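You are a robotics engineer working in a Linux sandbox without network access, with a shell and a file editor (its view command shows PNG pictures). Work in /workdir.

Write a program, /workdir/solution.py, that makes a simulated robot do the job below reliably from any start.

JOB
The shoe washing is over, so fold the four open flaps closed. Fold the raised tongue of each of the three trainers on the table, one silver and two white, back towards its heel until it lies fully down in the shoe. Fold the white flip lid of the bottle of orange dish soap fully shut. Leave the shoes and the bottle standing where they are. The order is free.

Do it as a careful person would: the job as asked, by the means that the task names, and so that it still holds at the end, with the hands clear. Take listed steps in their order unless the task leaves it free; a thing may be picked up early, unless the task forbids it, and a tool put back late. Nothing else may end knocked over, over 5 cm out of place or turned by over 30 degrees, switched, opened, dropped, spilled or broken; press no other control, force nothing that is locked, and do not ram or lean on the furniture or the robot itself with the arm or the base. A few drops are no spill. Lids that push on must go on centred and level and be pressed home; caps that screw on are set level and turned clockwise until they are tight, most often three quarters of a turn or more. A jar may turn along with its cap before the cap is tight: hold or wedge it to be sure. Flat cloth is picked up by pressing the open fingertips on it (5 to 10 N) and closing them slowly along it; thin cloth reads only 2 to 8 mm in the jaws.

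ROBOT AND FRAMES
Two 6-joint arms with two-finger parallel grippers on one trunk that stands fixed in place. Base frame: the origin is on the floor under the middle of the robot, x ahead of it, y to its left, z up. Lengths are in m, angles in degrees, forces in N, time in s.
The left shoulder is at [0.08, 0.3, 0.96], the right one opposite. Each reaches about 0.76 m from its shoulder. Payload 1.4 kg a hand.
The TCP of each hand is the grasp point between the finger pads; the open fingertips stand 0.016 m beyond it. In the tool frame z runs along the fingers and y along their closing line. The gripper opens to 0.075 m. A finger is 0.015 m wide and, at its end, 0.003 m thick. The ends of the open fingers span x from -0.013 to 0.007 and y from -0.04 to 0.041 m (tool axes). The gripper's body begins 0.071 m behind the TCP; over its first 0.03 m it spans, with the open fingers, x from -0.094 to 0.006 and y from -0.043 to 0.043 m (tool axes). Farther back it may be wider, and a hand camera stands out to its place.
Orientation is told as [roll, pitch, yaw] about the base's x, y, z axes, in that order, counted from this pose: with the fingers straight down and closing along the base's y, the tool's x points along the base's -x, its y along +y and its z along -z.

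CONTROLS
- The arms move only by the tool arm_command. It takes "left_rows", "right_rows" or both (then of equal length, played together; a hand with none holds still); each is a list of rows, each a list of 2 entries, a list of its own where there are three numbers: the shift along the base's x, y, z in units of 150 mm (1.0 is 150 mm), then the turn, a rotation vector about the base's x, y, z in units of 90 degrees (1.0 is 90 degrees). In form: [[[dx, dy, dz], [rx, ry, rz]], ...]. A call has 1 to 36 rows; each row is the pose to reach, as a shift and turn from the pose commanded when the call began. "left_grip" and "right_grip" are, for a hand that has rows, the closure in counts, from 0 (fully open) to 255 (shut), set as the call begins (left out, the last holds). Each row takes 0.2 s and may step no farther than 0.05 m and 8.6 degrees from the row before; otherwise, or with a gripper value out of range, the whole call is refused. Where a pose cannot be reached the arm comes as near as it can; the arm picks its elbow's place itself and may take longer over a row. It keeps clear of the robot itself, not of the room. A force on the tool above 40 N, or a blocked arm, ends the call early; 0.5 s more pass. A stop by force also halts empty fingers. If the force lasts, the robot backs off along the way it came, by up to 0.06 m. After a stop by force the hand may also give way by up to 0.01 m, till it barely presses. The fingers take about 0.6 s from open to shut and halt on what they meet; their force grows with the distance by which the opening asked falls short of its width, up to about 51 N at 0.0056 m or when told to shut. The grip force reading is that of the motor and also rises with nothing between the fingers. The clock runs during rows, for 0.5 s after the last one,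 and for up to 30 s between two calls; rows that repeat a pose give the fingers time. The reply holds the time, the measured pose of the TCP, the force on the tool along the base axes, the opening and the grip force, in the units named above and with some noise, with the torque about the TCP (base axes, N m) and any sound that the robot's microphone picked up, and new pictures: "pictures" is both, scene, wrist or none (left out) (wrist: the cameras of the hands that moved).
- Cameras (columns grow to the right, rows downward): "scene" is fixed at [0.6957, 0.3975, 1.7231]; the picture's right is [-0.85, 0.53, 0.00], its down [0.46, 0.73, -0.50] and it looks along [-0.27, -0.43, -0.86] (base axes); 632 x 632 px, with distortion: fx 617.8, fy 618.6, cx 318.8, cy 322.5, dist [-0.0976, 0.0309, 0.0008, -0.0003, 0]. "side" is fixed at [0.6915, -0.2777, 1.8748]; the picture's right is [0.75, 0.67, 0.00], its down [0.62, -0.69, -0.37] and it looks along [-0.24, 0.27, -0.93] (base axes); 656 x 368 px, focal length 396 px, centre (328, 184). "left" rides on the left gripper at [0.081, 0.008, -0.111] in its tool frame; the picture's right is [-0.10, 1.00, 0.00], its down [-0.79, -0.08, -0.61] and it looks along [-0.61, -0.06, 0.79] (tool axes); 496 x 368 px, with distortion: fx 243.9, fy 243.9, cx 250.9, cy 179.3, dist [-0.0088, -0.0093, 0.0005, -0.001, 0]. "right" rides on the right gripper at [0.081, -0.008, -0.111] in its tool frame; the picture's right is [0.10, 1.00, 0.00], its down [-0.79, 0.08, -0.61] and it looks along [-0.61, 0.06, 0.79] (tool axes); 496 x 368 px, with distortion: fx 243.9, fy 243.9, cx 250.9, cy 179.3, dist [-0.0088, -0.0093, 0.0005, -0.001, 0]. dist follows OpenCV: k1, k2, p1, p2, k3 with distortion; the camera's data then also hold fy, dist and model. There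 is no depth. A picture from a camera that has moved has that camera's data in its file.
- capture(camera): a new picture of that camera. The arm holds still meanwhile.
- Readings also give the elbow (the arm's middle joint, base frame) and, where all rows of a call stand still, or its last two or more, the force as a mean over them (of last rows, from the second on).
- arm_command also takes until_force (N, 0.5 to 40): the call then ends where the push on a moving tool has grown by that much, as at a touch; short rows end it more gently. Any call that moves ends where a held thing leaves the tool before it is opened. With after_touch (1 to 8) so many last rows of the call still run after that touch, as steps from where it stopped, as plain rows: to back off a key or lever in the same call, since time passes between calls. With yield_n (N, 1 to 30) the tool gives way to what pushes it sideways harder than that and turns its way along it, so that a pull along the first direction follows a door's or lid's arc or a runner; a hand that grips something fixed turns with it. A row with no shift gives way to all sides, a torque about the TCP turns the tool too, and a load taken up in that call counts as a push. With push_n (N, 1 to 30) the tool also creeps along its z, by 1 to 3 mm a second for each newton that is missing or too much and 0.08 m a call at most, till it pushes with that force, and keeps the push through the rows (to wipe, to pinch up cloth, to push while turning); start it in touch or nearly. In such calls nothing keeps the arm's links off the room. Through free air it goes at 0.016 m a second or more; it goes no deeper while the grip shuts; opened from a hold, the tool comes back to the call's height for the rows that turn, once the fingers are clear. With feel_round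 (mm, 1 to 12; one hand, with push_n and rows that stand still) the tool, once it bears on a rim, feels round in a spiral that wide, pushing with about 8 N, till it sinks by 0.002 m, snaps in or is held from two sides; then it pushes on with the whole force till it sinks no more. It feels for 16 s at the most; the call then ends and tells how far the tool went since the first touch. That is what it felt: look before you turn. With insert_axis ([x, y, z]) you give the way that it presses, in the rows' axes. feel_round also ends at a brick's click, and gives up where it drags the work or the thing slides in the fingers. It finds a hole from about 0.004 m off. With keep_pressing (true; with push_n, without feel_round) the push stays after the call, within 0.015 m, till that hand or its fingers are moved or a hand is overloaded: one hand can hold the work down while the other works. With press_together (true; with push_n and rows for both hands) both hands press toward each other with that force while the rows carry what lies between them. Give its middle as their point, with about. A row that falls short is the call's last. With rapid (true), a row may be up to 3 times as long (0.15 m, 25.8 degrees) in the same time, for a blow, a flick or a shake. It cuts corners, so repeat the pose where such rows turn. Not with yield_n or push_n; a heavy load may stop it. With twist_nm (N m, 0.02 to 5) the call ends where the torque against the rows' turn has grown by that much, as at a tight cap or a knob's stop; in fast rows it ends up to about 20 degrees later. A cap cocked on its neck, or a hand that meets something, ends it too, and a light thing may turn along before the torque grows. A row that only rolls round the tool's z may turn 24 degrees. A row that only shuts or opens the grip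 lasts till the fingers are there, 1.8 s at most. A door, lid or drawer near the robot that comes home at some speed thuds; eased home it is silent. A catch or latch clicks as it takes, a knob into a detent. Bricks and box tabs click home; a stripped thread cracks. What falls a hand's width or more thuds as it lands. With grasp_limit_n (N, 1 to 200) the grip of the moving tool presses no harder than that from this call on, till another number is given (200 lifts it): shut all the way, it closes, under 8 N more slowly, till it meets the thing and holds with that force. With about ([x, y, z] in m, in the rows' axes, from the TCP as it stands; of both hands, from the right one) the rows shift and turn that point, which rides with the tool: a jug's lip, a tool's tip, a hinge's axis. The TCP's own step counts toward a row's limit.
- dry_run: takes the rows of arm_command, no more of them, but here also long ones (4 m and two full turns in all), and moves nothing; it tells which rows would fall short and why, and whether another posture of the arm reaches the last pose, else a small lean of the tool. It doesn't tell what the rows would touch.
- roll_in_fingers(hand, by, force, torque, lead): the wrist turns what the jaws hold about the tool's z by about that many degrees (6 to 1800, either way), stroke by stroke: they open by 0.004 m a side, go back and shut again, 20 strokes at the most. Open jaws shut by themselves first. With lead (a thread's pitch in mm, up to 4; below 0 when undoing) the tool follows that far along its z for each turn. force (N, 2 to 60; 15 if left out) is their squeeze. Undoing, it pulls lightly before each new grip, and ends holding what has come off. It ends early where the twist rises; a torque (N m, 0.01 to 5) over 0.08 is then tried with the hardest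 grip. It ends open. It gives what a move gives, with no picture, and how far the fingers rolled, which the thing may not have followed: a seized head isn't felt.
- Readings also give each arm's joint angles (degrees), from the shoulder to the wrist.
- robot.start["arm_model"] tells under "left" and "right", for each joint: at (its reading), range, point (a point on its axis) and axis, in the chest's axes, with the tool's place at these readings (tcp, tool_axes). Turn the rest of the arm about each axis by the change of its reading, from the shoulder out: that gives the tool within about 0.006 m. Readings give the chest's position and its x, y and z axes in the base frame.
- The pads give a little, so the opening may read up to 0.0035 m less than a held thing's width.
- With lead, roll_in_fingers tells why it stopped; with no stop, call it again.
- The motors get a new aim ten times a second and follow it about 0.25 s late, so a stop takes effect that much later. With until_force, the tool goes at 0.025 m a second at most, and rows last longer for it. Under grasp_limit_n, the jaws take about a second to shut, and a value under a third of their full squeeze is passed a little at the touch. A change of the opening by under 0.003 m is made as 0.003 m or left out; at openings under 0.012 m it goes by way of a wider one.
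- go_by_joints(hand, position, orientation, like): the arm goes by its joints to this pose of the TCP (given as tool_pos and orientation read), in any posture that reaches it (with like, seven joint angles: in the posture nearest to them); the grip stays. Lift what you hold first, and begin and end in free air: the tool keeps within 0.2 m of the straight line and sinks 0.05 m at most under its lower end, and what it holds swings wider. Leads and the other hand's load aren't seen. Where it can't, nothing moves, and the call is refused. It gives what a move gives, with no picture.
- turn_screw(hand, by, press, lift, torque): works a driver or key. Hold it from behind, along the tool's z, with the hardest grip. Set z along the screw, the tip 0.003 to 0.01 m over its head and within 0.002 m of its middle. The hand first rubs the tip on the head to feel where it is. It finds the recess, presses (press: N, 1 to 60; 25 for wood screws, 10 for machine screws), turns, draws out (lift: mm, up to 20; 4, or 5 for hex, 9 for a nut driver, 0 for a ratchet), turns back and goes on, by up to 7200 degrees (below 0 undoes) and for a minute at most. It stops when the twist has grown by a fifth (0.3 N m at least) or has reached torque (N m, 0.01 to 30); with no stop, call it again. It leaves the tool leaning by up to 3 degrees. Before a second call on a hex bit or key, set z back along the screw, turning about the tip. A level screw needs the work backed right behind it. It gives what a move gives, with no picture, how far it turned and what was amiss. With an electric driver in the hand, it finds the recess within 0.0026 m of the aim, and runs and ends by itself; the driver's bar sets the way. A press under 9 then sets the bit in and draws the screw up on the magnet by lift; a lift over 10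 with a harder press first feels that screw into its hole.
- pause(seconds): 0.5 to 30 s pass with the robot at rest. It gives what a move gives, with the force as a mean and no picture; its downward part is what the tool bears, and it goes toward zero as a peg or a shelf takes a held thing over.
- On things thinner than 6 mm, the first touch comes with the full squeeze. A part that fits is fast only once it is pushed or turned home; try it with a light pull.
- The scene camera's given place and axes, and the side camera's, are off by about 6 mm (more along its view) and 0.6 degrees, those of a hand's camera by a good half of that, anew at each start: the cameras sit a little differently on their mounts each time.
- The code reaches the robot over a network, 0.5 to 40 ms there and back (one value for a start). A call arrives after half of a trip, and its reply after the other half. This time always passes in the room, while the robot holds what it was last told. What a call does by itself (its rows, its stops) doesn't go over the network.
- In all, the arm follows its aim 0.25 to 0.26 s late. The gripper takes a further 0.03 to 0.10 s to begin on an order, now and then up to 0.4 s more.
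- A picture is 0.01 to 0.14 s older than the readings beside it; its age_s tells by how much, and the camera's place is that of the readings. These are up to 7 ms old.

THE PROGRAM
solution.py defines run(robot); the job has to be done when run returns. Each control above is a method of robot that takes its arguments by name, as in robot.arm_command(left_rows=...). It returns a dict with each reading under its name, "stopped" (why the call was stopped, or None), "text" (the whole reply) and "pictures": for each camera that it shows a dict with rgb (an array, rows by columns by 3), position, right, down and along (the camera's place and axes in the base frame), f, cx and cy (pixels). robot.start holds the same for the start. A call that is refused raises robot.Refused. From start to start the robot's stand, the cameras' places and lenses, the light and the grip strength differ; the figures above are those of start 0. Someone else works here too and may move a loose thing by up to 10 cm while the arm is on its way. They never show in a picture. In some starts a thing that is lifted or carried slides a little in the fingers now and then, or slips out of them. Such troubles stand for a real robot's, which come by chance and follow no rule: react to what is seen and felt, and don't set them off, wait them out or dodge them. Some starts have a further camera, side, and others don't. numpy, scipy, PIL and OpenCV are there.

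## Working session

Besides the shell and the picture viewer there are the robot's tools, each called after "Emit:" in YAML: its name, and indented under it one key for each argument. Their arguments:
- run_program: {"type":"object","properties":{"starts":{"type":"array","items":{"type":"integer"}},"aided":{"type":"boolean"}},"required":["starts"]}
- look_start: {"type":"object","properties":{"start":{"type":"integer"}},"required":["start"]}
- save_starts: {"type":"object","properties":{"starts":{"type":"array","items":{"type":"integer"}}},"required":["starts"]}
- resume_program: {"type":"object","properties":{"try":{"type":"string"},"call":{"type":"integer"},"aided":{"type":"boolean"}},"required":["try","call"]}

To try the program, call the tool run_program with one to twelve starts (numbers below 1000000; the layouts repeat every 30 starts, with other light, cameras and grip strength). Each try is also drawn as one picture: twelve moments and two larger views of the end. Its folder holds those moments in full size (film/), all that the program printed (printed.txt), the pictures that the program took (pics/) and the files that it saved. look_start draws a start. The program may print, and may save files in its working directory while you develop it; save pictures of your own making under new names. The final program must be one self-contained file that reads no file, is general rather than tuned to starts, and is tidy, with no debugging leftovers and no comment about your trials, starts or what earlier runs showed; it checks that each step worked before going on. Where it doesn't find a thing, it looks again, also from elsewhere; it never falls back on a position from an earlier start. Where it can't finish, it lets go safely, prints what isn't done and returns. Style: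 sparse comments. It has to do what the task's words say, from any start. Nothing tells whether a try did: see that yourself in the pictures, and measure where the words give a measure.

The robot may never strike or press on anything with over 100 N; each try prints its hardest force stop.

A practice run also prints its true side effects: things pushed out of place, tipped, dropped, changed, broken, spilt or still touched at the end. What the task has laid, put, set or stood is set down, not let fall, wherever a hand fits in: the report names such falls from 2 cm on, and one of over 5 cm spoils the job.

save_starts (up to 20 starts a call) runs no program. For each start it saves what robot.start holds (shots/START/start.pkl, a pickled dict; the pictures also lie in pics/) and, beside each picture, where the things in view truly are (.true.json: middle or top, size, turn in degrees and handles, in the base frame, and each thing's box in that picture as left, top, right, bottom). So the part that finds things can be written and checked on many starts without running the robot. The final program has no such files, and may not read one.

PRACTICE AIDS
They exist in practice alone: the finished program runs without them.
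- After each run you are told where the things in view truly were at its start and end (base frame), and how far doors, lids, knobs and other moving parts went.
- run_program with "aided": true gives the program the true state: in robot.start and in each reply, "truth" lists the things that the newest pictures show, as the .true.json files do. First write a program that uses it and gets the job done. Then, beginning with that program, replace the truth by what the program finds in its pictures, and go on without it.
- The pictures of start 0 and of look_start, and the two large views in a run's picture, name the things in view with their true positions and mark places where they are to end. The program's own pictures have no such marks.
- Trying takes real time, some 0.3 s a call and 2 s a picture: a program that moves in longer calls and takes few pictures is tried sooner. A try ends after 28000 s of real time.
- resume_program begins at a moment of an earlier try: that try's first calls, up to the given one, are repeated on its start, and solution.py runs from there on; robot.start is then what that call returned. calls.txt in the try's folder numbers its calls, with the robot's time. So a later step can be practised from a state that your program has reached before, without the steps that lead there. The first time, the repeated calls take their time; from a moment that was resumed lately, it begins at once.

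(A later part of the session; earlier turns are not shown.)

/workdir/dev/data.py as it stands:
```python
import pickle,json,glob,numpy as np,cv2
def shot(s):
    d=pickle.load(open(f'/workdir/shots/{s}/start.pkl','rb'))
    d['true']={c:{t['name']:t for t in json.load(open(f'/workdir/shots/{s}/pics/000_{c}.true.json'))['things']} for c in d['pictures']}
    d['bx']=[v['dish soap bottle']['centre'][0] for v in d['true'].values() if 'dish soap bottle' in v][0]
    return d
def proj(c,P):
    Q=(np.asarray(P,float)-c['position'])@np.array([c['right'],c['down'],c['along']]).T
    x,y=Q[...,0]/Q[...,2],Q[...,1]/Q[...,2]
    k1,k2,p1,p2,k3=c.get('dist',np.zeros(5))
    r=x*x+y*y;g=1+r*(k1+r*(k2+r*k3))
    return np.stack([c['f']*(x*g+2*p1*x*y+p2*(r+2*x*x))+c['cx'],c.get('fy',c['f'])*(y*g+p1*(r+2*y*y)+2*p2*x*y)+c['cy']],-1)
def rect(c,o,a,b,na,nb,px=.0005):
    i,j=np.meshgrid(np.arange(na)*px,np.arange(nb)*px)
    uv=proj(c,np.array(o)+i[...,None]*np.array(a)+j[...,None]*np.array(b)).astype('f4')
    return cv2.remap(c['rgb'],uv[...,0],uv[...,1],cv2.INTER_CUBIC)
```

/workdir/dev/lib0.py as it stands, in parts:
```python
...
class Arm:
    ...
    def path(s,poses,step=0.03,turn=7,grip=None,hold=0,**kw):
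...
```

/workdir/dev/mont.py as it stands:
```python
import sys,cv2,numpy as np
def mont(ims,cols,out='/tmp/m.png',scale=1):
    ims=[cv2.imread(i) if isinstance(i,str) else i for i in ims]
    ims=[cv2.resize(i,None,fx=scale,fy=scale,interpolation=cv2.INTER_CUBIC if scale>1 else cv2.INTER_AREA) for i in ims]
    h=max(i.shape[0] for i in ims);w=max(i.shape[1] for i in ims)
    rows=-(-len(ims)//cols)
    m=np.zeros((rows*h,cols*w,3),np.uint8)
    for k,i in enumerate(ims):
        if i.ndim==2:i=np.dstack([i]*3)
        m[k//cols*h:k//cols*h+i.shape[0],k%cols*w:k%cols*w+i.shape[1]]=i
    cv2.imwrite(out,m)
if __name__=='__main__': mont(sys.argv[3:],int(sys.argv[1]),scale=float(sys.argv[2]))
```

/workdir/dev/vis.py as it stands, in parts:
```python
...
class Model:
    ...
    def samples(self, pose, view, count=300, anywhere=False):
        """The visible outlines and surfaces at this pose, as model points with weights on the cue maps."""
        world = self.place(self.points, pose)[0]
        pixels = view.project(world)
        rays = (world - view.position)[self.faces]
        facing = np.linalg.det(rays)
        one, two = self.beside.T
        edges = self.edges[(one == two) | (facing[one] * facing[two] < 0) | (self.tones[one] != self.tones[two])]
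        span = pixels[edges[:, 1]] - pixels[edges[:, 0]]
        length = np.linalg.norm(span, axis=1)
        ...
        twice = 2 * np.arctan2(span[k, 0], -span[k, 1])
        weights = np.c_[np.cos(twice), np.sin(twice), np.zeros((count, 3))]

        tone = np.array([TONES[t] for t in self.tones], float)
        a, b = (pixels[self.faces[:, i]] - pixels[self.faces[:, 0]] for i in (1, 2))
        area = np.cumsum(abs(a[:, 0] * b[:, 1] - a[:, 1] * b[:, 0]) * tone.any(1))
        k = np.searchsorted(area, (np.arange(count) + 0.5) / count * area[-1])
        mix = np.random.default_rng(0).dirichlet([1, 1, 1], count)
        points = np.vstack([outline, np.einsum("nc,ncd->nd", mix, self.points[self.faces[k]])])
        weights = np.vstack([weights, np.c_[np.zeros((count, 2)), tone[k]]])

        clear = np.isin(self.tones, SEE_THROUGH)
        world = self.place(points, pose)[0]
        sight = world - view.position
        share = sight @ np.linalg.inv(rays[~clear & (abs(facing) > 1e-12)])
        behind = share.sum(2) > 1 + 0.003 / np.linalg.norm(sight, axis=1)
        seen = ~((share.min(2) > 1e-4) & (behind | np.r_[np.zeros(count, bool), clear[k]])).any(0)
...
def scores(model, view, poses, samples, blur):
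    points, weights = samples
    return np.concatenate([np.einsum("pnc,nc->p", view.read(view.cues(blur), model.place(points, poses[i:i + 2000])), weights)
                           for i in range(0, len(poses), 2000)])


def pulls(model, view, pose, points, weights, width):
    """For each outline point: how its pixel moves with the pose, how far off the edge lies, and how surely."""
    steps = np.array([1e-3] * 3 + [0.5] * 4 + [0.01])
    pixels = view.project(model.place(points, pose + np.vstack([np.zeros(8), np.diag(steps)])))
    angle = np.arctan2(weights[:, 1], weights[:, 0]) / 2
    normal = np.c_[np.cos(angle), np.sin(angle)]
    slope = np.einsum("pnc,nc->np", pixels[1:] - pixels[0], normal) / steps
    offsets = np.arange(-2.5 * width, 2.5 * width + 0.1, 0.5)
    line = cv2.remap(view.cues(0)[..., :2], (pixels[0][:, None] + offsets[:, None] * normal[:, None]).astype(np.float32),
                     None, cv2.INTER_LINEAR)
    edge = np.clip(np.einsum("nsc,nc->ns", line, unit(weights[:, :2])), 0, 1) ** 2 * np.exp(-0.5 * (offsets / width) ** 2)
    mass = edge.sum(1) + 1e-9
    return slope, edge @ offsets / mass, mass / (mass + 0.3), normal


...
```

View /tmp/m.png

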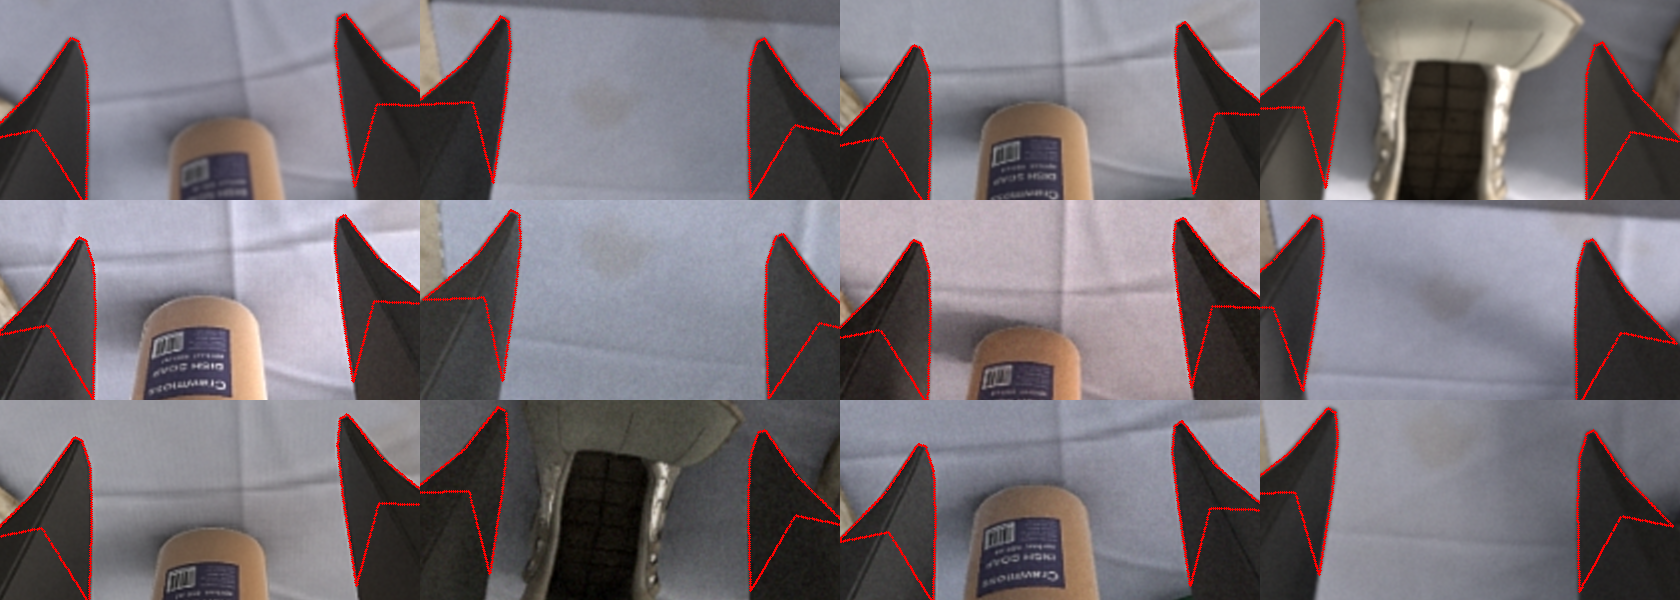

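```bash
cd /workdir/dev; cat > core.py <<'E'
"""Folds down the tongues of three trainers and shuts the flip lid of a soap bottle.

Outline models are fitted to the pictures: roughly in the fixed cameras, then closely in the hand's camera.
"""
import cv2
import numpy as np
from scipy.spatial.transform import Rotation

TABLE = 0.72
UP = np.array([0, 0, 1.0])
# The lowest corner of the shut fingertips, in tool axes.
NOSE = np.array([0.005, 0, 0.015])
JOINT_STIFFNESS = np.array([80, 80, np.inf, 80, 10, 10, 10])

# A pose holds a thing's place at hinge height, its yaw, the camera's tilt error, and the flap's angle and length.
X, Y, Z, YAW, ROLL, PITCH, FLAP, STRETCH = range(8)
# How far off each entry may be: in a fixed camera, at a hand's first look, at its further looks.
ROUGH = np.array([0.01, 0.01, 0.004, 8, 0, 0, 10, 0.03])
FIRST = np.array([0.015, 0.015, 0.015, 4, 3, 3, 8, 0.03])
AGAIN = np.array([0.005, 0.005, 0.005, 2, 0.8, 0.8, 4, 0.003])

# Half outlines of a trainer from toe to heel, in mm from the foot of its tongue: along, across, up.
SHOE_RINGS = [
    [(-68, 0, 14), (-62, 24, 11), (-37, 45, 5), (10, 52, 0), (50, 46, 0),
     (85, 43, 0), (125, 48, 0), (161, 40, 0), (184, 21, 1), (191, 0, 1)],
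    [(-70, 0, 35), (-62, 23, 33), (-35, 44, 26), (10, 53, 19), (50, 49, 19),
     (85, 44, 23), (125, 44, 28), (157, 34, 33), (177, 17, 34), (184, 0, 34)],
    [(-57, 0, 46), (-48, 20, 45), (-24, 35, 45), (10, 39, 46), (50, 39, 51),
     (85, 39, 55), (125, 41, 55), (155, 32, 59), (169, 17, 60), (174, 0, 60)],
    [(-2, 0, 57), (-2, 12, 57), (-1, 23, 56), (20, 26, 61), (50, 28, 75),
     (76, 34, 89), (118, 38, 75), (147, 29, 94), (160, 15, 96), (163, 0, 95)],
    [(4, 0, 56), (4, 11, 56), (5, 21, 55), (20, 21, 61), (50, 21, 75),
     (76, 25, 88), (118, 26, 74), (142, 24, 93), (150, 11, 95), (152, 0, 94)],
]
# The folded tongue from its foot to its end: one edge and the middle line.
TONGUE_ROWS = [
    [(0, 25, 53), (0, 0, 56)], [(25, 30, 66), (22, 0, 74)], [(49, 35, 82), (45, 0, 90)],
    [(72, 35, 97), (68, 0, 105)], [(81, 34, 106), (82, 0, 113)], [(87, 18, 115), (88, 0, 116)],
]
# Rings of the bottle from its foot up, and of the shut lid: half width, half depth, height.
BOTTLE_RINGS = [(37, 23, 1), (40.5, 26, 5), (41, 26.6, 120), (41.6, 26.6, 195), (39, 26.5, 206),
                (11, 11, 225), (16, 16, 226), (16, 16, 247.5), (0, 0, 247.5)]
LID_RINGS = [(0, 0, 248), (16, 16, 248), (16, 16, 256), (0, 0, 256)]
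# An open finger, and what the shut gripper hides from its camera, in mm along the tool axes.
FINGER_ROWS = [[(6, 40.2, 16), (6, 37.5, 14), (-4, 37.5, 14)], [(6, 44, -7.5), (7, 37.5, -7.5), (-14, 37.5, 3.5)],
               [(6, 51, -26.5), (8, 37.5, -26.5), (-28.5, 37.5, -18.5)]]
GRIPPER_HULLS = [[(7, 5, 19), (7, 10, -8), (-30, 5, -15)], [(7, 10, -8), (7, 26, -50), (7, 30, -70)],
                 [(8, 52, -66), (8, 52, -100)]]
# How each surface counts on the colour cues: dark, like the cloth, orange.
TONES = {"ground": (-1, 1, -1), "sole": (0, -1, 0), "upper": (-0.5, -1, 0), "tongue": (-0.5, -1, 0),
         "opening": (3, 0, 0), "soap": (0, 0, 1.5), "glass": (0, 0, -1), "cap": (0, 0, -1), "bore": (0, 0, 0),
         "lid": (0, 0, 0), "finger": (0.3, 0, 0)}
SEE_THROUGH = ("ground", "glass")


class Model:
    """A triangle mesh made of sheets: rows of points, a tone for each band, and whether they are on the flap."""

    def __init__(self, sheets, hinge=(0, 0, 0), spine=(0, 0), yaws=(), stretches=(1,)):
        self.hinge, self.spine = np.divide(hinge, 1000), np.divide(spine, 1000)
        self.yaws, self.stretches = yaws, stretches
        corners, tones = [], []
        for rows, bands, on_flap in sheets:
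            g = np.dstack([np.divide(rows, 1000), np.full(np.shape(rows)[:2], on_flap)])
            for i, tone in enumerate(bands):
                for j in range(g.shape[1] - 1):
                    corners += [(g[i, j], g[i, j + 1], g[i + 1, j + 1]), (g[i, j], g[i + 1, j + 1], g[i + 1, j])]
                    tones += [tone, tone]
        corners = np.round(np.reshape(corners, (-1, 4)), 6) + 0.0
        self.points, index = np.unique(corners, axis=0, return_inverse=True)
        faces = index.reshape(-1, 3)
        whole = (faces != np.roll(faces, 1, 1)).all(1)
        self.faces, self.tones = faces[whole], np.array(tones)[whole]
        self.colours = np.array([TONES[tone] for tone in self.tones], float)
        self.clear = np.isin(self.tones, SEE_THROUGH)
        sides = {}
        for k, face in enumerate(self.faces):
            if self.tones[k] != "ground":
                for a, b in zip(face, np.roll(face, 1)):
                    sides.setdefault((min(a, b), max(a, b)), []).append(k)
        self.edges = np.array(list(sides))
        self.beside = np.array([(faces[0], faces[-1]) for faces in sides.values()])

    def place(self, points, poses, view):
        """Where model points appear to the view at each of the poses, as [pose, point, xyz]."""
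        poses = np.atleast_2d(poses)
        tilt = Rotation.from_euler("xy", poses[:, ROLL:FLAP], degrees=True)
        turn = (tilt * Rotation.from_euler("z", poses[:, [YAW]], degrees=True)).as_matrix()
        flap = Rotation.from_euler("y", -poses[:, [FLAP]], degrees=True).as_matrix()
        flap[:, :, ::2] *= poses[:, STRETCH, None, None]
        local = points[:, :3] - self.hinge
        local = np.where(points[:, 3:] > 0.5, local @ flap.transpose(0, 2, 1), local) + self.hinge * (1, 1, 0)
        return local @ turn.transpose(0, 2, 1) + (tilt.apply(poses[:, :3] - view.pivot) + view.pivot)[:, None]

    def samples(self, pose, view, count=300, anywhere=False):
        """The visible outlines and surfaces at this pose, as model points with weights on the cue maps."""
        world = self.place(self.points, pose, view)[0]
        pixels = view.project(world)
        rays = (world - view.position)[self.faces]
        facing = np.linalg.det(rays)
        evenly = (np.arange(count) + 0.5) / count

        one, two = self.beside.T
        edges = self.edges[(one == two) | (facing[one] * facing[two] < 0) | (self.tones[one] != self.tones[two])]
        span = pixels[edges[:, 1]] - pixels[edges[:, 0]]
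        reach = np.r_[0, np.cumsum(np.linalg.norm(span, axis=1))]
        k, part = np.divmod(np.interp(evenly * reach[-1], reach, np.arange(len(reach))), 1)
        k, part = k.astype(int), part[:, None]
        outline = self.points[edges[k, 0]] * (1 - part) + self.points[edges[k, 1]] * part
        twice = 2 * np.arctan2(span[k, 0], -span[k, 1])
        weights = np.c_[np.cos(twice), np.sin(twice), np.zeros((count, 3))]

        a, b = (pixels[self.faces[:, i]] - pixels[self.faces[:, 0]] for i in (1, 2))
        area = np.cumsum(abs(a[:, 0] * b[:, 1] - a[:, 1] * b[:, 0]) * self.colours.any(1))
        k = np.searchsorted(area, evenly * area[-1])
        mix = np.random.default_rng(0).dirichlet([1, 1, 1], count)
        points = np.vstack([outline, np.einsum("nc,ncd->nd", mix, self.points[self.faces[k]])])
        weights = np.vstack([weights, np.c_[np.zeros((count, 2)), self.colours[k]]])

        world = self.place(points, pose, view)[0]
        sight = world - view.position
        share = sight @ np.linalg.inv(rays[~self.clear & (abs(facing) > 1e-12)])
        behind = share.sum(2) > 1 + 0.003 / np.linalg.norm(sight, axis=1)
        seen = ~((share.min(2) > 1e-4) & (behind | np.r_[np.zeros(count, bool), self.clear[k]])).any(0)
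        if not anywhere:
            seen &= view.read(view.free, world[None])[0] > 0.5
        for half in slice(count), slice(count, None):
            weights[half] /= max(seen[half].sum(), count / 5)
        return points[seen], weights[seen]

    def overlap(self, poses, other):
        """Whether things at the poses would stand in the one at the other pose."""
        along = np.linspace(*self.spine, 5)[:, None]
        ours, theirs = (p[:, None, :3] + along * heading(p)[:, None] for p in map(np.atleast_2d, (poses, other)))
        return np.linalg.norm((ours[:, :, None] - theirs)[..., :2], axis=3).min((1, 2)) < 0.065


def heading(pose):
    """The level direction in which a flap shuts."""
    yaw = np.radians(pose[..., YAW])
    return np.stack([np.cos(yaw), np.sin(yaw), np.zeros_like(yaw)], -1)


def mirrored(half):
    half = np.array(half, float)
    return np.concatenate([half, half[..., -2::-1, :] * (1, -1, 1)], -2)


def ovals(rings, sides=20):
    turn = np.linspace(0, 2 * np.pi, sides + 1)
    return np.array([np.c_[a * np.cos(turn), b * np.sin(turn), np.full(sides + 1, z)] for a, b, z in rings])


def shoe_model():
    rings = mirrored(SHOE_RINGS)
    ground = [(rings[0] - (58, 0, 0)) * (a, b, 0) + (58, 0, 0) for a, b in ((1.3, 1.7), (1.08, 1.2))]
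    return Model([(ground, ["ground"], 0),
                  ([*rings, rings[-1] * (1, 0, 1)], ["sole", "upper", "upper", "upper", "opening"], 0),
                  (mirrored(TONGUE_ROWS), ["tongue"] * 5, 1)],
                 hinge=(0, 0, 57), spine=(-30, 150), yaws=range(-60, 61, 10), stretches=(1, 1.2))


def bottle_model():
    level = BOTTLE_RINGS[2]
    return Model([(ovals([(75, 60, 0), (48, 33, 0)]), ["ground"], 0),
                  (ovals([level, (0, 0, level[2])]), ["soap"], 0),
                  (ovals(BOTTLE_RINGS), ["soap", "soap", "glass", "glass", "glass", "cap", "cap", "bore"], 0),
                  (ovals(LID_RINGS), ["bore", "lid", "lid"], 1)],
                 hinge=(-19, 0, 248), yaws=range(-180, 180, 30))


SHOE, BOTTLE = shoe_model(), bottle_model()
FINGERS = Model([(np.multiply(FINGER_ROWS, (1, side, 1)), ["finger"] * 2, 0) for side in (1, -1)])


class View:
    """A picture with its camera, as maps of edge direction and colour cues. Its tilt error turns about the pivot."""

    def __init__(self, picture, pivot=0.0, shift=0.0):
        self.picture, self.pivot = picture, pivot
        self.position = np.add(picture["position"], shift)
        self.axes = np.array([picture["right"], picture["down"], picture["along"]])
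        self.rgb = cv2.GaussianBlur(picture["rgb"].astype(np.float32), (0, 0), 0.8)
        self.free = np.ones(self.rgb.shape[:2], np.float32)
        self.maps = {}

    def project(self, points):
        camera = self.picture
        q = ((points - self.position) @ self.axes.T).astype(np.float32)
        depth = np.maximum(q[..., 2], 0.01)
        x, y = q[..., 0] / depth, q[..., 1] / depth
        k1, k2, p1, p2, k3 = map(float, camera.get("dist", np.zeros(5)))
        r = np.minimum(x * x + y * y, 2)
        gain = 1 + r * (k1 + r * (k2 + r * k3))
        u = (x * gain + 2 * p1 * x * y + p2 * (r + 2 * x * x)) * camera["f"] + camera["cx"]
        v = (y * gain + 2 * p2 * x * y + p1 * (r + 2 * y * y)) * camera.get("fy", camera["f"]) + camera["cy"]
        return np.stack([u, v], -1).astype(np.float32)

    def read(self, image, points):
        return cv2.remap(image, self.project(points), None, cv2.INTER_LINEAR)

    def hide(self, points):
        cv2.fillConvexPoly(self.free, cv2.convexHull(self.project(points).astype(np.int32)), 0)

    def pixels(self, length, pose):
        return length * self.picture["f"] / np.linalg.norm(pose[:3] - self.position)

    def cues(self, blur):
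        if not self.maps:
            self.maps[0] = np.dstack([*self.edge_cues(), *self.colour_cues()]) * self.free[..., None]
        if blur not in self.maps:
            gain = np.float32([np.hypot(1, blur)] * 2 + [1] * 3)
            self.maps[blur] = cv2.GaussianBlur(self.maps[0], (0, 0), blur) * gain
        return self.maps[blur]

    def edge_cues(self):
        log = np.log(self.rgb + 20)
        grey = log.mean(2, keepdims=True)
        channels = np.dstack([grey, cv2.GaussianBlur(log - grey, (0, 0), 0.7) * 1.5])
        gx, gy = (cv2.Scharr(channels, -1, *order, scale=1 / 32) for order in ((1, 0), (0, 1)))
        xx, yy, xy = ((a * b).sum(2) for a, b in ((gx, gx), (gy, gy), (gx, gy)))
        slope = np.sqrt(xx + yy) + 1e-6
        ridge = slope / cv2.dilate(slope, np.ones((3, 3)))
        gain = ridge ** 3 / (slope * (slope + 0.025))
        return (xx - yy) * gain, 2 * xy * gain

    def colour_cues(self):
        """Colours are taken relative to the tablecloth, the bluer half of what shows on the table."""
        log = np.log(cv2.GaussianBlur(self.rgb, (0, 0), 0.8) + 5)
        x, y = np.meshgrid(np.linspace(0.35, 0.8, 60), np.linspace(-0.55, 0.55, 120))
        top = self.read(log * self.free[..., None], np.dstack([x, y, np.full(x.shape, TABLE)])).reshape(-1, 3)
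        top = top[top.min(1) > 3.5]
        blue = top[:, 2] - top[:, 0]
        cloth = np.median(top[blue >= np.median(blue)], 0) if len(top) else np.full(3, 5.0)
        r, g, b = np.moveaxis(log - cloth.astype(np.float32), 2, 0)
        dark = np.clip(-(r + g + b) / 3 - 0.4, 0, 0.7) / 0.7
        like_cloth = np.clip(1 - np.hypot(r - b, r + b - 2 * g) / 0.12, -0.5, 0.5)
        orange = np.clip(np.minimum(r - g - 0.1, g - b - 0.1) / 0.15, 0, 1) * (r - g < 0.8) * (1 - dark)
        return dark, like_cloth, orange


def scores(model, view, poses, samples, blur):
    points, weights = samples
    if not len(points):
        return np.zeros(len(np.atleast_2d(poses)))
    return np.einsum("pnc,nc->p", view.read(view.cues(blur), model.place(points, poses, view)), weights)


def rate(model, view, pose):
    return scores(model, view, pose, model.samples(pose, view), 0.7)[0]


def rate_flap(model, view, pose, blur=1.0):
    """How well the flap's own outline lies on edges."""
    points, weights = model.samples(pose, view, 500)
    own = (points[:, 3] > 0.5) & weights[:, :2].any(1)
    weights = weights[own] / (np.linalg.norm(weights[own], axis=1, keepdims=True) * (own.sum() + 5))
    return scores(model, view, pose, (points[own], weights), blur)[0]


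def refine(model, view, pose, guess, spread, widths):
    """Draws the outline onto the edges within each width of it, by Gauss-Newton steps."""
    steps = np.array([1e-3] * 3 + [0.5] * 4 + [0.01])
    for width in widths:
        points, weights = model.samples(pose, view)
        outline = weights[:, :2].any(1)
        if outline.sum() < 20:
            break
        twice = np.arctan2(weights[outline, 1], weights[outline, 0])
        normal, direction = (np.c_[np.cos(angle), np.sin(angle)] for angle in (twice / 2, twice))
        offsets = np.arange(-2.5 * width, 2.5 * width + 0.1, 0.5)
        for _ in range(4):
            pixels = view.project(model.place(points[outline], np.vstack([pose, pose + np.diag(steps)]), view))
            slope = np.einsum("pnc,nc->np", pixels[1:] - pixels[0], normal) / steps * spread
            across = np.float32(pixels[0][:, None] + offsets[:, None] * normal[:, None])
            edge = np.einsum("nsc,nc->ns", cv2.remap(view.cues(0), across, None, cv2.INTER_LINEAR)[..., :2], direction)
            edge = np.clip(edge, 0, 1) ** 2 * np.exp(-0.5 * (offsets / width) ** 2)
            mass = edge.sum(1) + 1e-9
            pull = slope.T * mass / (mass + 0.3) * 0.3 / width ** 2
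            drift = (pose - guess) / np.maximum(spread, 1e-9)
            pose = pose + spread * np.linalg.solve(pull @ slope + np.eye(8), pull @ (edge @ offsets / mass) - drift)
    return pose


def fit(model, view, guess, spread, tries=4):
    """The pose near the guess that suits the picture best, and its rating."""
    samples = model.samples(guess, view)
    if len(samples[0]) < 40:
        return guess, 0.0
    blur = float(np.clip(np.round(view.pixels(spread[X], guess) / 4), 1, 4))
    draws = np.random.default_rng(0).standard_normal((3000, 8)) * [1.2, 1.2, 1.2, 0.5, 0.7, 0.7, 0.7, 0]
    values = scores(model, view, guess + draws * spread, samples, blur) - 0.003 * (draws ** 2).sum(1)
    found = []
    for draw in draws[np.argsort(-values)[:tries]]:
        pose = refine(model, view, guess + draw * spread, guess, spread, (1.3 * blur + 1, 0.6 * blur + 1, 1.2))
        found.append((pose, rate(model, view, pose)))
    return max(found, key=lambda f: f[1] - 0.002 * (((f[0] - guess) / np.maximum(spread, 1e-9)) ** 2).sum())


def fit_any_flap(model, view, guess, spread, tries=4):
    """As fit, for a flap at any angle, and for a bottle either way round."""
    pose, _ = fit(model, view, guess, spread, tries)
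    flips = (0, 180) if model is BOTTLE else (0,)
    swung = [np.r_[pose[:3], pose[YAW] + flip, pose[ROLL:FLAP], angle, stretch]
             for flip in flips for angle in range(0, 121, 5) for stretch in model.stretches]
    best = max(swung, key=lambda p: rate_flap(model, view, p))
    guess = np.r_[guess[:3], guess[YAW] + best[YAW] - pose[YAW], guess[ROLL:FLAP], best[FLAP:]]
    if abs(best - pose).max() > 15:
        best = fit(model, view, guess, spread, tries)[0]
    pose = refine(model, view, best, guess, spread, (2, 1.2))
    return pose, rate(model, view, pose)


def search(model, view, count, near=None):
    """The likeliest places for the model on the table, or within a hand's length of a pose."""
    half = 0.09 if near is None else 0.125
    middles = np.mgrid[0.38:0.8:0.19, -0.475:0.5:0.19].reshape(2, -1).T if near is None else [near[:2]]
    cell = np.pad(np.mgrid[-half:half + 0.005:0.012, -half:half + 0.005:0.012].reshape(2, -1).T, ((0, 0), (0, 6)))
    poses, values = [], []
    for x, y in middles:
        for yaw in model.yaws:
            middle = np.array([x, y, TABLE + model.hinge[2], yaw, 0, 0, 80, 1])
            if near is not None:
                middle[FLAP:] = near[FLAP:]
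            blur = float(np.clip(np.round(view.pixels(0.005, middle)), 2, 4))
            poses.append(middle + cell)
            values.append(scores(model, view, poses[-1], model.samples(middle, view, 120, anywhere=True), blur))
    poses = np.vstack(poses)[np.argsort(-np.concatenate(values))]
    found = []
    while len(poses) and len(found) < count:
        found.append(poses[0])
        poses = poses[~model.overlap(poses, poses[0])]
    return found
E
cat > dbg2.py <<'E'
import sys,pickle,json,time
sys.path.insert(0,'/workdir/dev')
from core import *
from data import shot,proj
from mont import mont
cv2.setNumThreads(1)
def draw(model,view,poses,c,s,size):
    A=np.array([[s,0,size/2-s*c[0]],[0,s,size/2-s*c[1]]])
    im=cv2.warpAffine(view.picture['rgb'][...,::-1].copy(),A,(size,size),flags=cv2.INTER_CUBIC)
    for p,col in zip(np.atleast_2d(poses),[(0,0,255),(255,255,0)]):
        P,W=model.samples(p,view,400)
        if len(P):
          for q in view.project(model.place(P[abs(W[:,:2]).sum(1)>0],p,view)[0]): cv2.circle(im,tuple(np.round(A@[*q,1]).astype(int)),0 if size<350 else 1,col,-1)
    return im
def overlay(model,view,poses,size=300,pad=1.0):
    poses=np.atleast_2d(poses)
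    uv=view.project(model.place(model.points,poses[0],view)[0]);uv=np.clip(uv,0,view.free.shape[::-1]);c=(uv.min(0)+uv.max(0))/2;s=size/(max((uv.max(0)-uv.min(0)).max(),30)*pad)
    return draw(model,view,poses,c,s,size)
def true_shoes(bx): return [np.array([bx-.036,y,TABLE+.057,0,0,0,a,s]) for y,a,s in zip((.1,-.1,-.3),(70,70,100),(1,1,1.2))]
def true_bottle(bx,a=88): return np.array([bx,.28,.968,-90,0,0,a,1])
def from_truth(t):
    u=np.cross([0,0,1],t['axis'])
    return np.array([*(t['pivot']+u*(.019 if 'lid' in t['name'] else 0)),np.degrees(np.arctan2(u[1],u[0])),0,0,t['now'],1.2 if 'silver' in t['name'] else 1.])
E
cat > t3.py <<'E'
from dbg2 import *
for s in range(int(sys.argv[1]),40,2):
    d=shot(s);o='%2d'%s;t=time.time()
    for c in('scene','side'):
        v=View(d['pictures'][c])
        for M,T,n in((SHOE,true_shoes(d['bx']),4),(BOTTLE,[true_bottle(d['bx'])],2)):
            for g in search(M,v,n):
                q,sc=fit_any_flap(M,v,g,ROUGH,2)
                e=[np.linalg.norm((q-p)[:3]) for p in T];k=np.argmin(e)
                if e[k]<.04: o+=' %.2f%s(%d)'%(sc,'F' if abs((q[3]-T[k][3]+180)%360-180)>20 else '',q[6]-T[k][6])+('s' if abs(q[7]-T[k][7])>.1 else '')
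                else: o+=' x%.2f'%sc
            o+=' |'
    print(o,'%.0fs'%(time.time()-t),flush=True)
E
export OMP_NUM_THREADS=1 OPENBLAS_NUM_THREADS=1; python3 t3.py 0 > /tmp/a.txt & python3 t3.py 1 > /tmp/b.txt; wait; sort -n /tmp/a.txt /tmp/b.txt
```

```text
 0 1.08(0) 1.02(0) 0.88(0) x0.43 | 0.76(-57) x0.29 | 1.10(1) 1.30(0) 1.04(0) x0.64 | 0.99(-3) x0.35 | 19s
 1 1.08(-12)s 1.10(-10)s 1.08(-12)s x0.73 | 1.01(1) x0.31 | 0.70(-73)s 1.17(0) 0.78(-68)s x0.42 | 0.76F(-95) x0.33 | 20s
 2 1.08(1) 1.02(0) 0.95(0) x0.39 | 0.80(-71) x0.33 | 1.12(0) 1.20(0) 1.05(0) x0.43 | 0.83F(-27) x0.34 | 18s
 3 0.83(-2) 0.70(2) 0.67(1) x0.26 | 0.81(2) x0.29 | 1.09(1) 1.10(1) 1.04(-2)s x0.34 | 0.77(-83) x0.51 | 18s
 4 1.07(-1) 1.12(0) 0.93(-2)s x0.57 | 0.97(0) x0.30 | 1.17(1) 1.10(0) 0.97(-50)s x0.44 | 0.77F(-61) x0.36 | 19s
 5 1.01(3) 0.97(0) 0.89(4) x0.45 | 0.96(-1) x0.29 | 1.22(0) 1.06(-3) 0.97(0) x0.49 | 0.92F(-12) x0.32 | 19s
 6 0.85(0) 1.05(-3) 0.75(0) x0.69 | 0.88F(31) x0.51 | 1.11(0) 1.22(20)s 1.01(0) x0.61 | 0.96F(-25) x0.35 | 19s
 7 1.06(0) 0.94(0) 0.85(0) x0.47 | 0.81(-71) x0.33 | 1.06(0)s 1.17(30)s 0.68(-62) x0.66 | x0.33 x0.32 | 20s
 8 1.01(3) 0.91(0) 0.92(0) x0.58 | 0.92(-1) x0.30 | 1.07(1) 1.00(0) 1.16(22)s x0.45 | 0.92(0) x0.40 | 19s
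 9 0.89(0) 0.84(0) 0.93(1) x0.33 | 0.77(2) x0.33 | 0.74(-67)s 1.06(0) 1.11(0) x0.69 | 0.77F(-47) x0.32 | 19s
10 1.11(4) 1.11(-9)s 1.05(-1) x0.75 | 0.96(4) x0.30 | 1.08(0)s 1.17(40) 0.83(-63) x0.42 | 0.39F(9) x0.37 | 19s
11 1.08(-1) 0.95(-1) 1.04(0) x0.62 | 0.91(-84) x0.42 | 1.12(0) 1.00(-1)s 1.04(0) x0.42 | 0.60F(-60) x0.37 | 19s
12 1.03(-5) 0.96(0) 1.05(3) x0.81 | 0.97(2) x0.36 | 1.11(1) 1.12(1) 1.17(1) x0.63 | 0.86F(-29) x0.30 | 19s
13 0.79(2)s 0.78(0) 0.75(0) x0.53 | 0.94(-6) x0.46 | 1.16(0)s 1.13(0) 0.91(0) x0.37 | 0.87F(-42) x0.33 | 19s
14 0.94(0) 1.03(-8) 0.85(0) x0.81 | 0.96(35) x0.60 | 1.25(14)s 1.09(0) 1.08(0) x0.61 | 0.96(-4) x0.63 | 20s
15 0.96(0) 0.80(0) 0.77(3) x0.54 | 0.87(4) x0.87 | 1.15(0) 1.10(-1) 0.75(-70)s x0.57 | 0.83(-1) x0.36 | 19s
16 0.86(-2) 0.82(2)s 0.97(0) x0.50 | 0.97(0) x0.27 | 1.11(-1) 1.06(-2) 0.72(-66)s x0.56 | x0.33 x0.31 | 19s
17 1.12(1) 0.95(0) 0.96(2) x0.43 | 0.83(-66) x0.39 | 1.21(0) 1.10(0) 1.05(0) x0.64 | 0.94(8) x0.57 | 20s
18 0.83(0) 0.95(-17) 0.74(0) x0.67 | 0.88(-7) x0.28 | 1.12(1) 1.15(0) 1.16(0) x0.52 | 0.86F(-39) x0.32 | 20s
19 1.07(1) 0.93(1) 0.90(-3)s x0.49 | 0.84(-69) x0.37 | 1.07(0) 0.94(-1)s 0.99(0) x0.63 | 0.84F(-78) x0.40 | 19s
20 1.01(0) 1.06(-3) 1.07(0) x0.68 | 0.92F(-75) x0.37 | 1.09(1) 1.14(0) 1.08(1) x0.63 | 0.84F(-41) x0.49 | 20s
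21 1.06(0) 0.96(0) 0.89(-3)s x0.49 | 0.92(-1) x0.28 | 0.76(-68)s 1.06(0) 0.68(-63) x0.61 | 0.80(-2) x0.38 | 19s
22 1.06(-5) 0.88(0) 0.79(-1) x0.39 | 0.89(-2) x0.31 | 1.12(0) 1.14(-1) 1.15(0) x0.75 | 0.76F(-47) x0.30 | 19s
23 0.67(0) 0.63(1) 0.67(1)s x0.36 | x0.20 x0.34 | 1.09(-9)s 1.00(-10) 0.62(-70)s x0.59 | 0.85F(-95) x0.34 | 19s
24 1.11(0) 1.03(0) 1.10(-5) x0.79 | 1.00F(-58) x0.39 | 1.16(0) 1.14(0) 1.14(0)s x0.62 | 0.81F(-44) x0.40 | 19s
25 1.03(0) 0.94(0) 0.93(6) x0.51 | 0.91(-2) x0.33 | 1.05(14) 1.02(0) 1.22(0) x0.22 | 1.01F(-16) x0.50 | 18s
26 1.04(-7) 0.91(1) 0.86(2) x0.73 | 0.83F(-72) 0.92(27) | 1.23(0) 1.11(0) 1.05(0) x0.67 | 0.95F(-34) x0.36 | 19s
27 1.11(3) 1.04(0) 0.94(3) x0.53 | 0.95(-1) x0.32 | 1.12(1) 1.16(21)s 1.04(0) x0.63 | 0.99F(-24) x0.66 | 19s
28 0.73(2) 0.78(-2) 0.71(1) x0.21 | x0.35 0.57(-2) | 1.10(1) 1.12(0) 1.11(0) x0.63 | 0.89F(-47) x0.35 | 18s
29 0.92(0) 0.87(-3)s 0.88(1)s x0.22 | 0.89(-3) x0.18 | 1.16(0) 1.20(22)s 1.06(0) x0.65 | 0.99F(-22) x0.56 | 18s
30 0.93(1) 0.90(0) 1.01(-2) x0.61 | 0.95(3) x0.30 | 1.08(0) 1.10(0) 1.00(-1)s x0.43 | 0.73F(-70) x0.41 | 18s
31 0.97(1) 0.88(0) 0.84(-15)s x0.38 | 0.90(1) x0.25 | 1.05(0)s 1.05(0)s 0.90(6) x0.41 | 0.83(-1) x0.31 | 18s
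32 1.07(1) 0.94(3) 0.96(1) x0.45 | 0.77F(-99) x0.29 | 1.12(1) 1.02(0) 1.29(0) x0.65 | 0.98(-2) x0.37 | 17s
33 0.81(5) 0.76(2) 0.77(0) x0.43 | 0.80(-1) x0.30 | 1.12(0) 1.11(0) 1.18(0) x0.35 | 0.85F(-35) 0.46F(-33) | 17s
34 1.04(0) 0.95(-12)s 0.89(2)s x0.52 | 0.89(-5) x0.25 | 1.08(36)s 0.99(1) 0.59(-78)s x0.54 | x0.27 x0.36 | 14s
35 0.77(0) 0.85(2) 0.84(-7) x0.37 | 0.95(25) x0.43 | 0.56(-70)s 0.94(0) 1.05(0) x0.17 | 0.96F(-11) x0.55 | 14s
36 1.15(0) 1.12(0) 1.00(1) x0.76 | 0.89F(0) x0.37 | 1.22(7)s 0.77(-66)s 0.98(0)s x0.46 | 0.85(-8) x0.37 | 14s
37 0.96(1) 0.89(1) 0.75(-14)s x0.23 | 0.85(0) x0.24 | 1.08(40)s 0.98(-1) 0.61(-74) x0.20 | x0.31 x0.30 | 14s
38 1.11(0) 1.08(0) 1.04(-3)s x0.68 | 0.90(-2) x0.42 | 1.04(25) 1.03(1) 0.91(-30)s x0.62 | 0.81F(-25) x0.46 | 14s
39 0.92(-14)s 0.91(-2) 0.90(-3) x0.60 | 0.97(2) x0.30 | 1.15(1) 1.11(0) 1.08(0) x0.51 | 0.87F(-38) x0.33 | 14s
```

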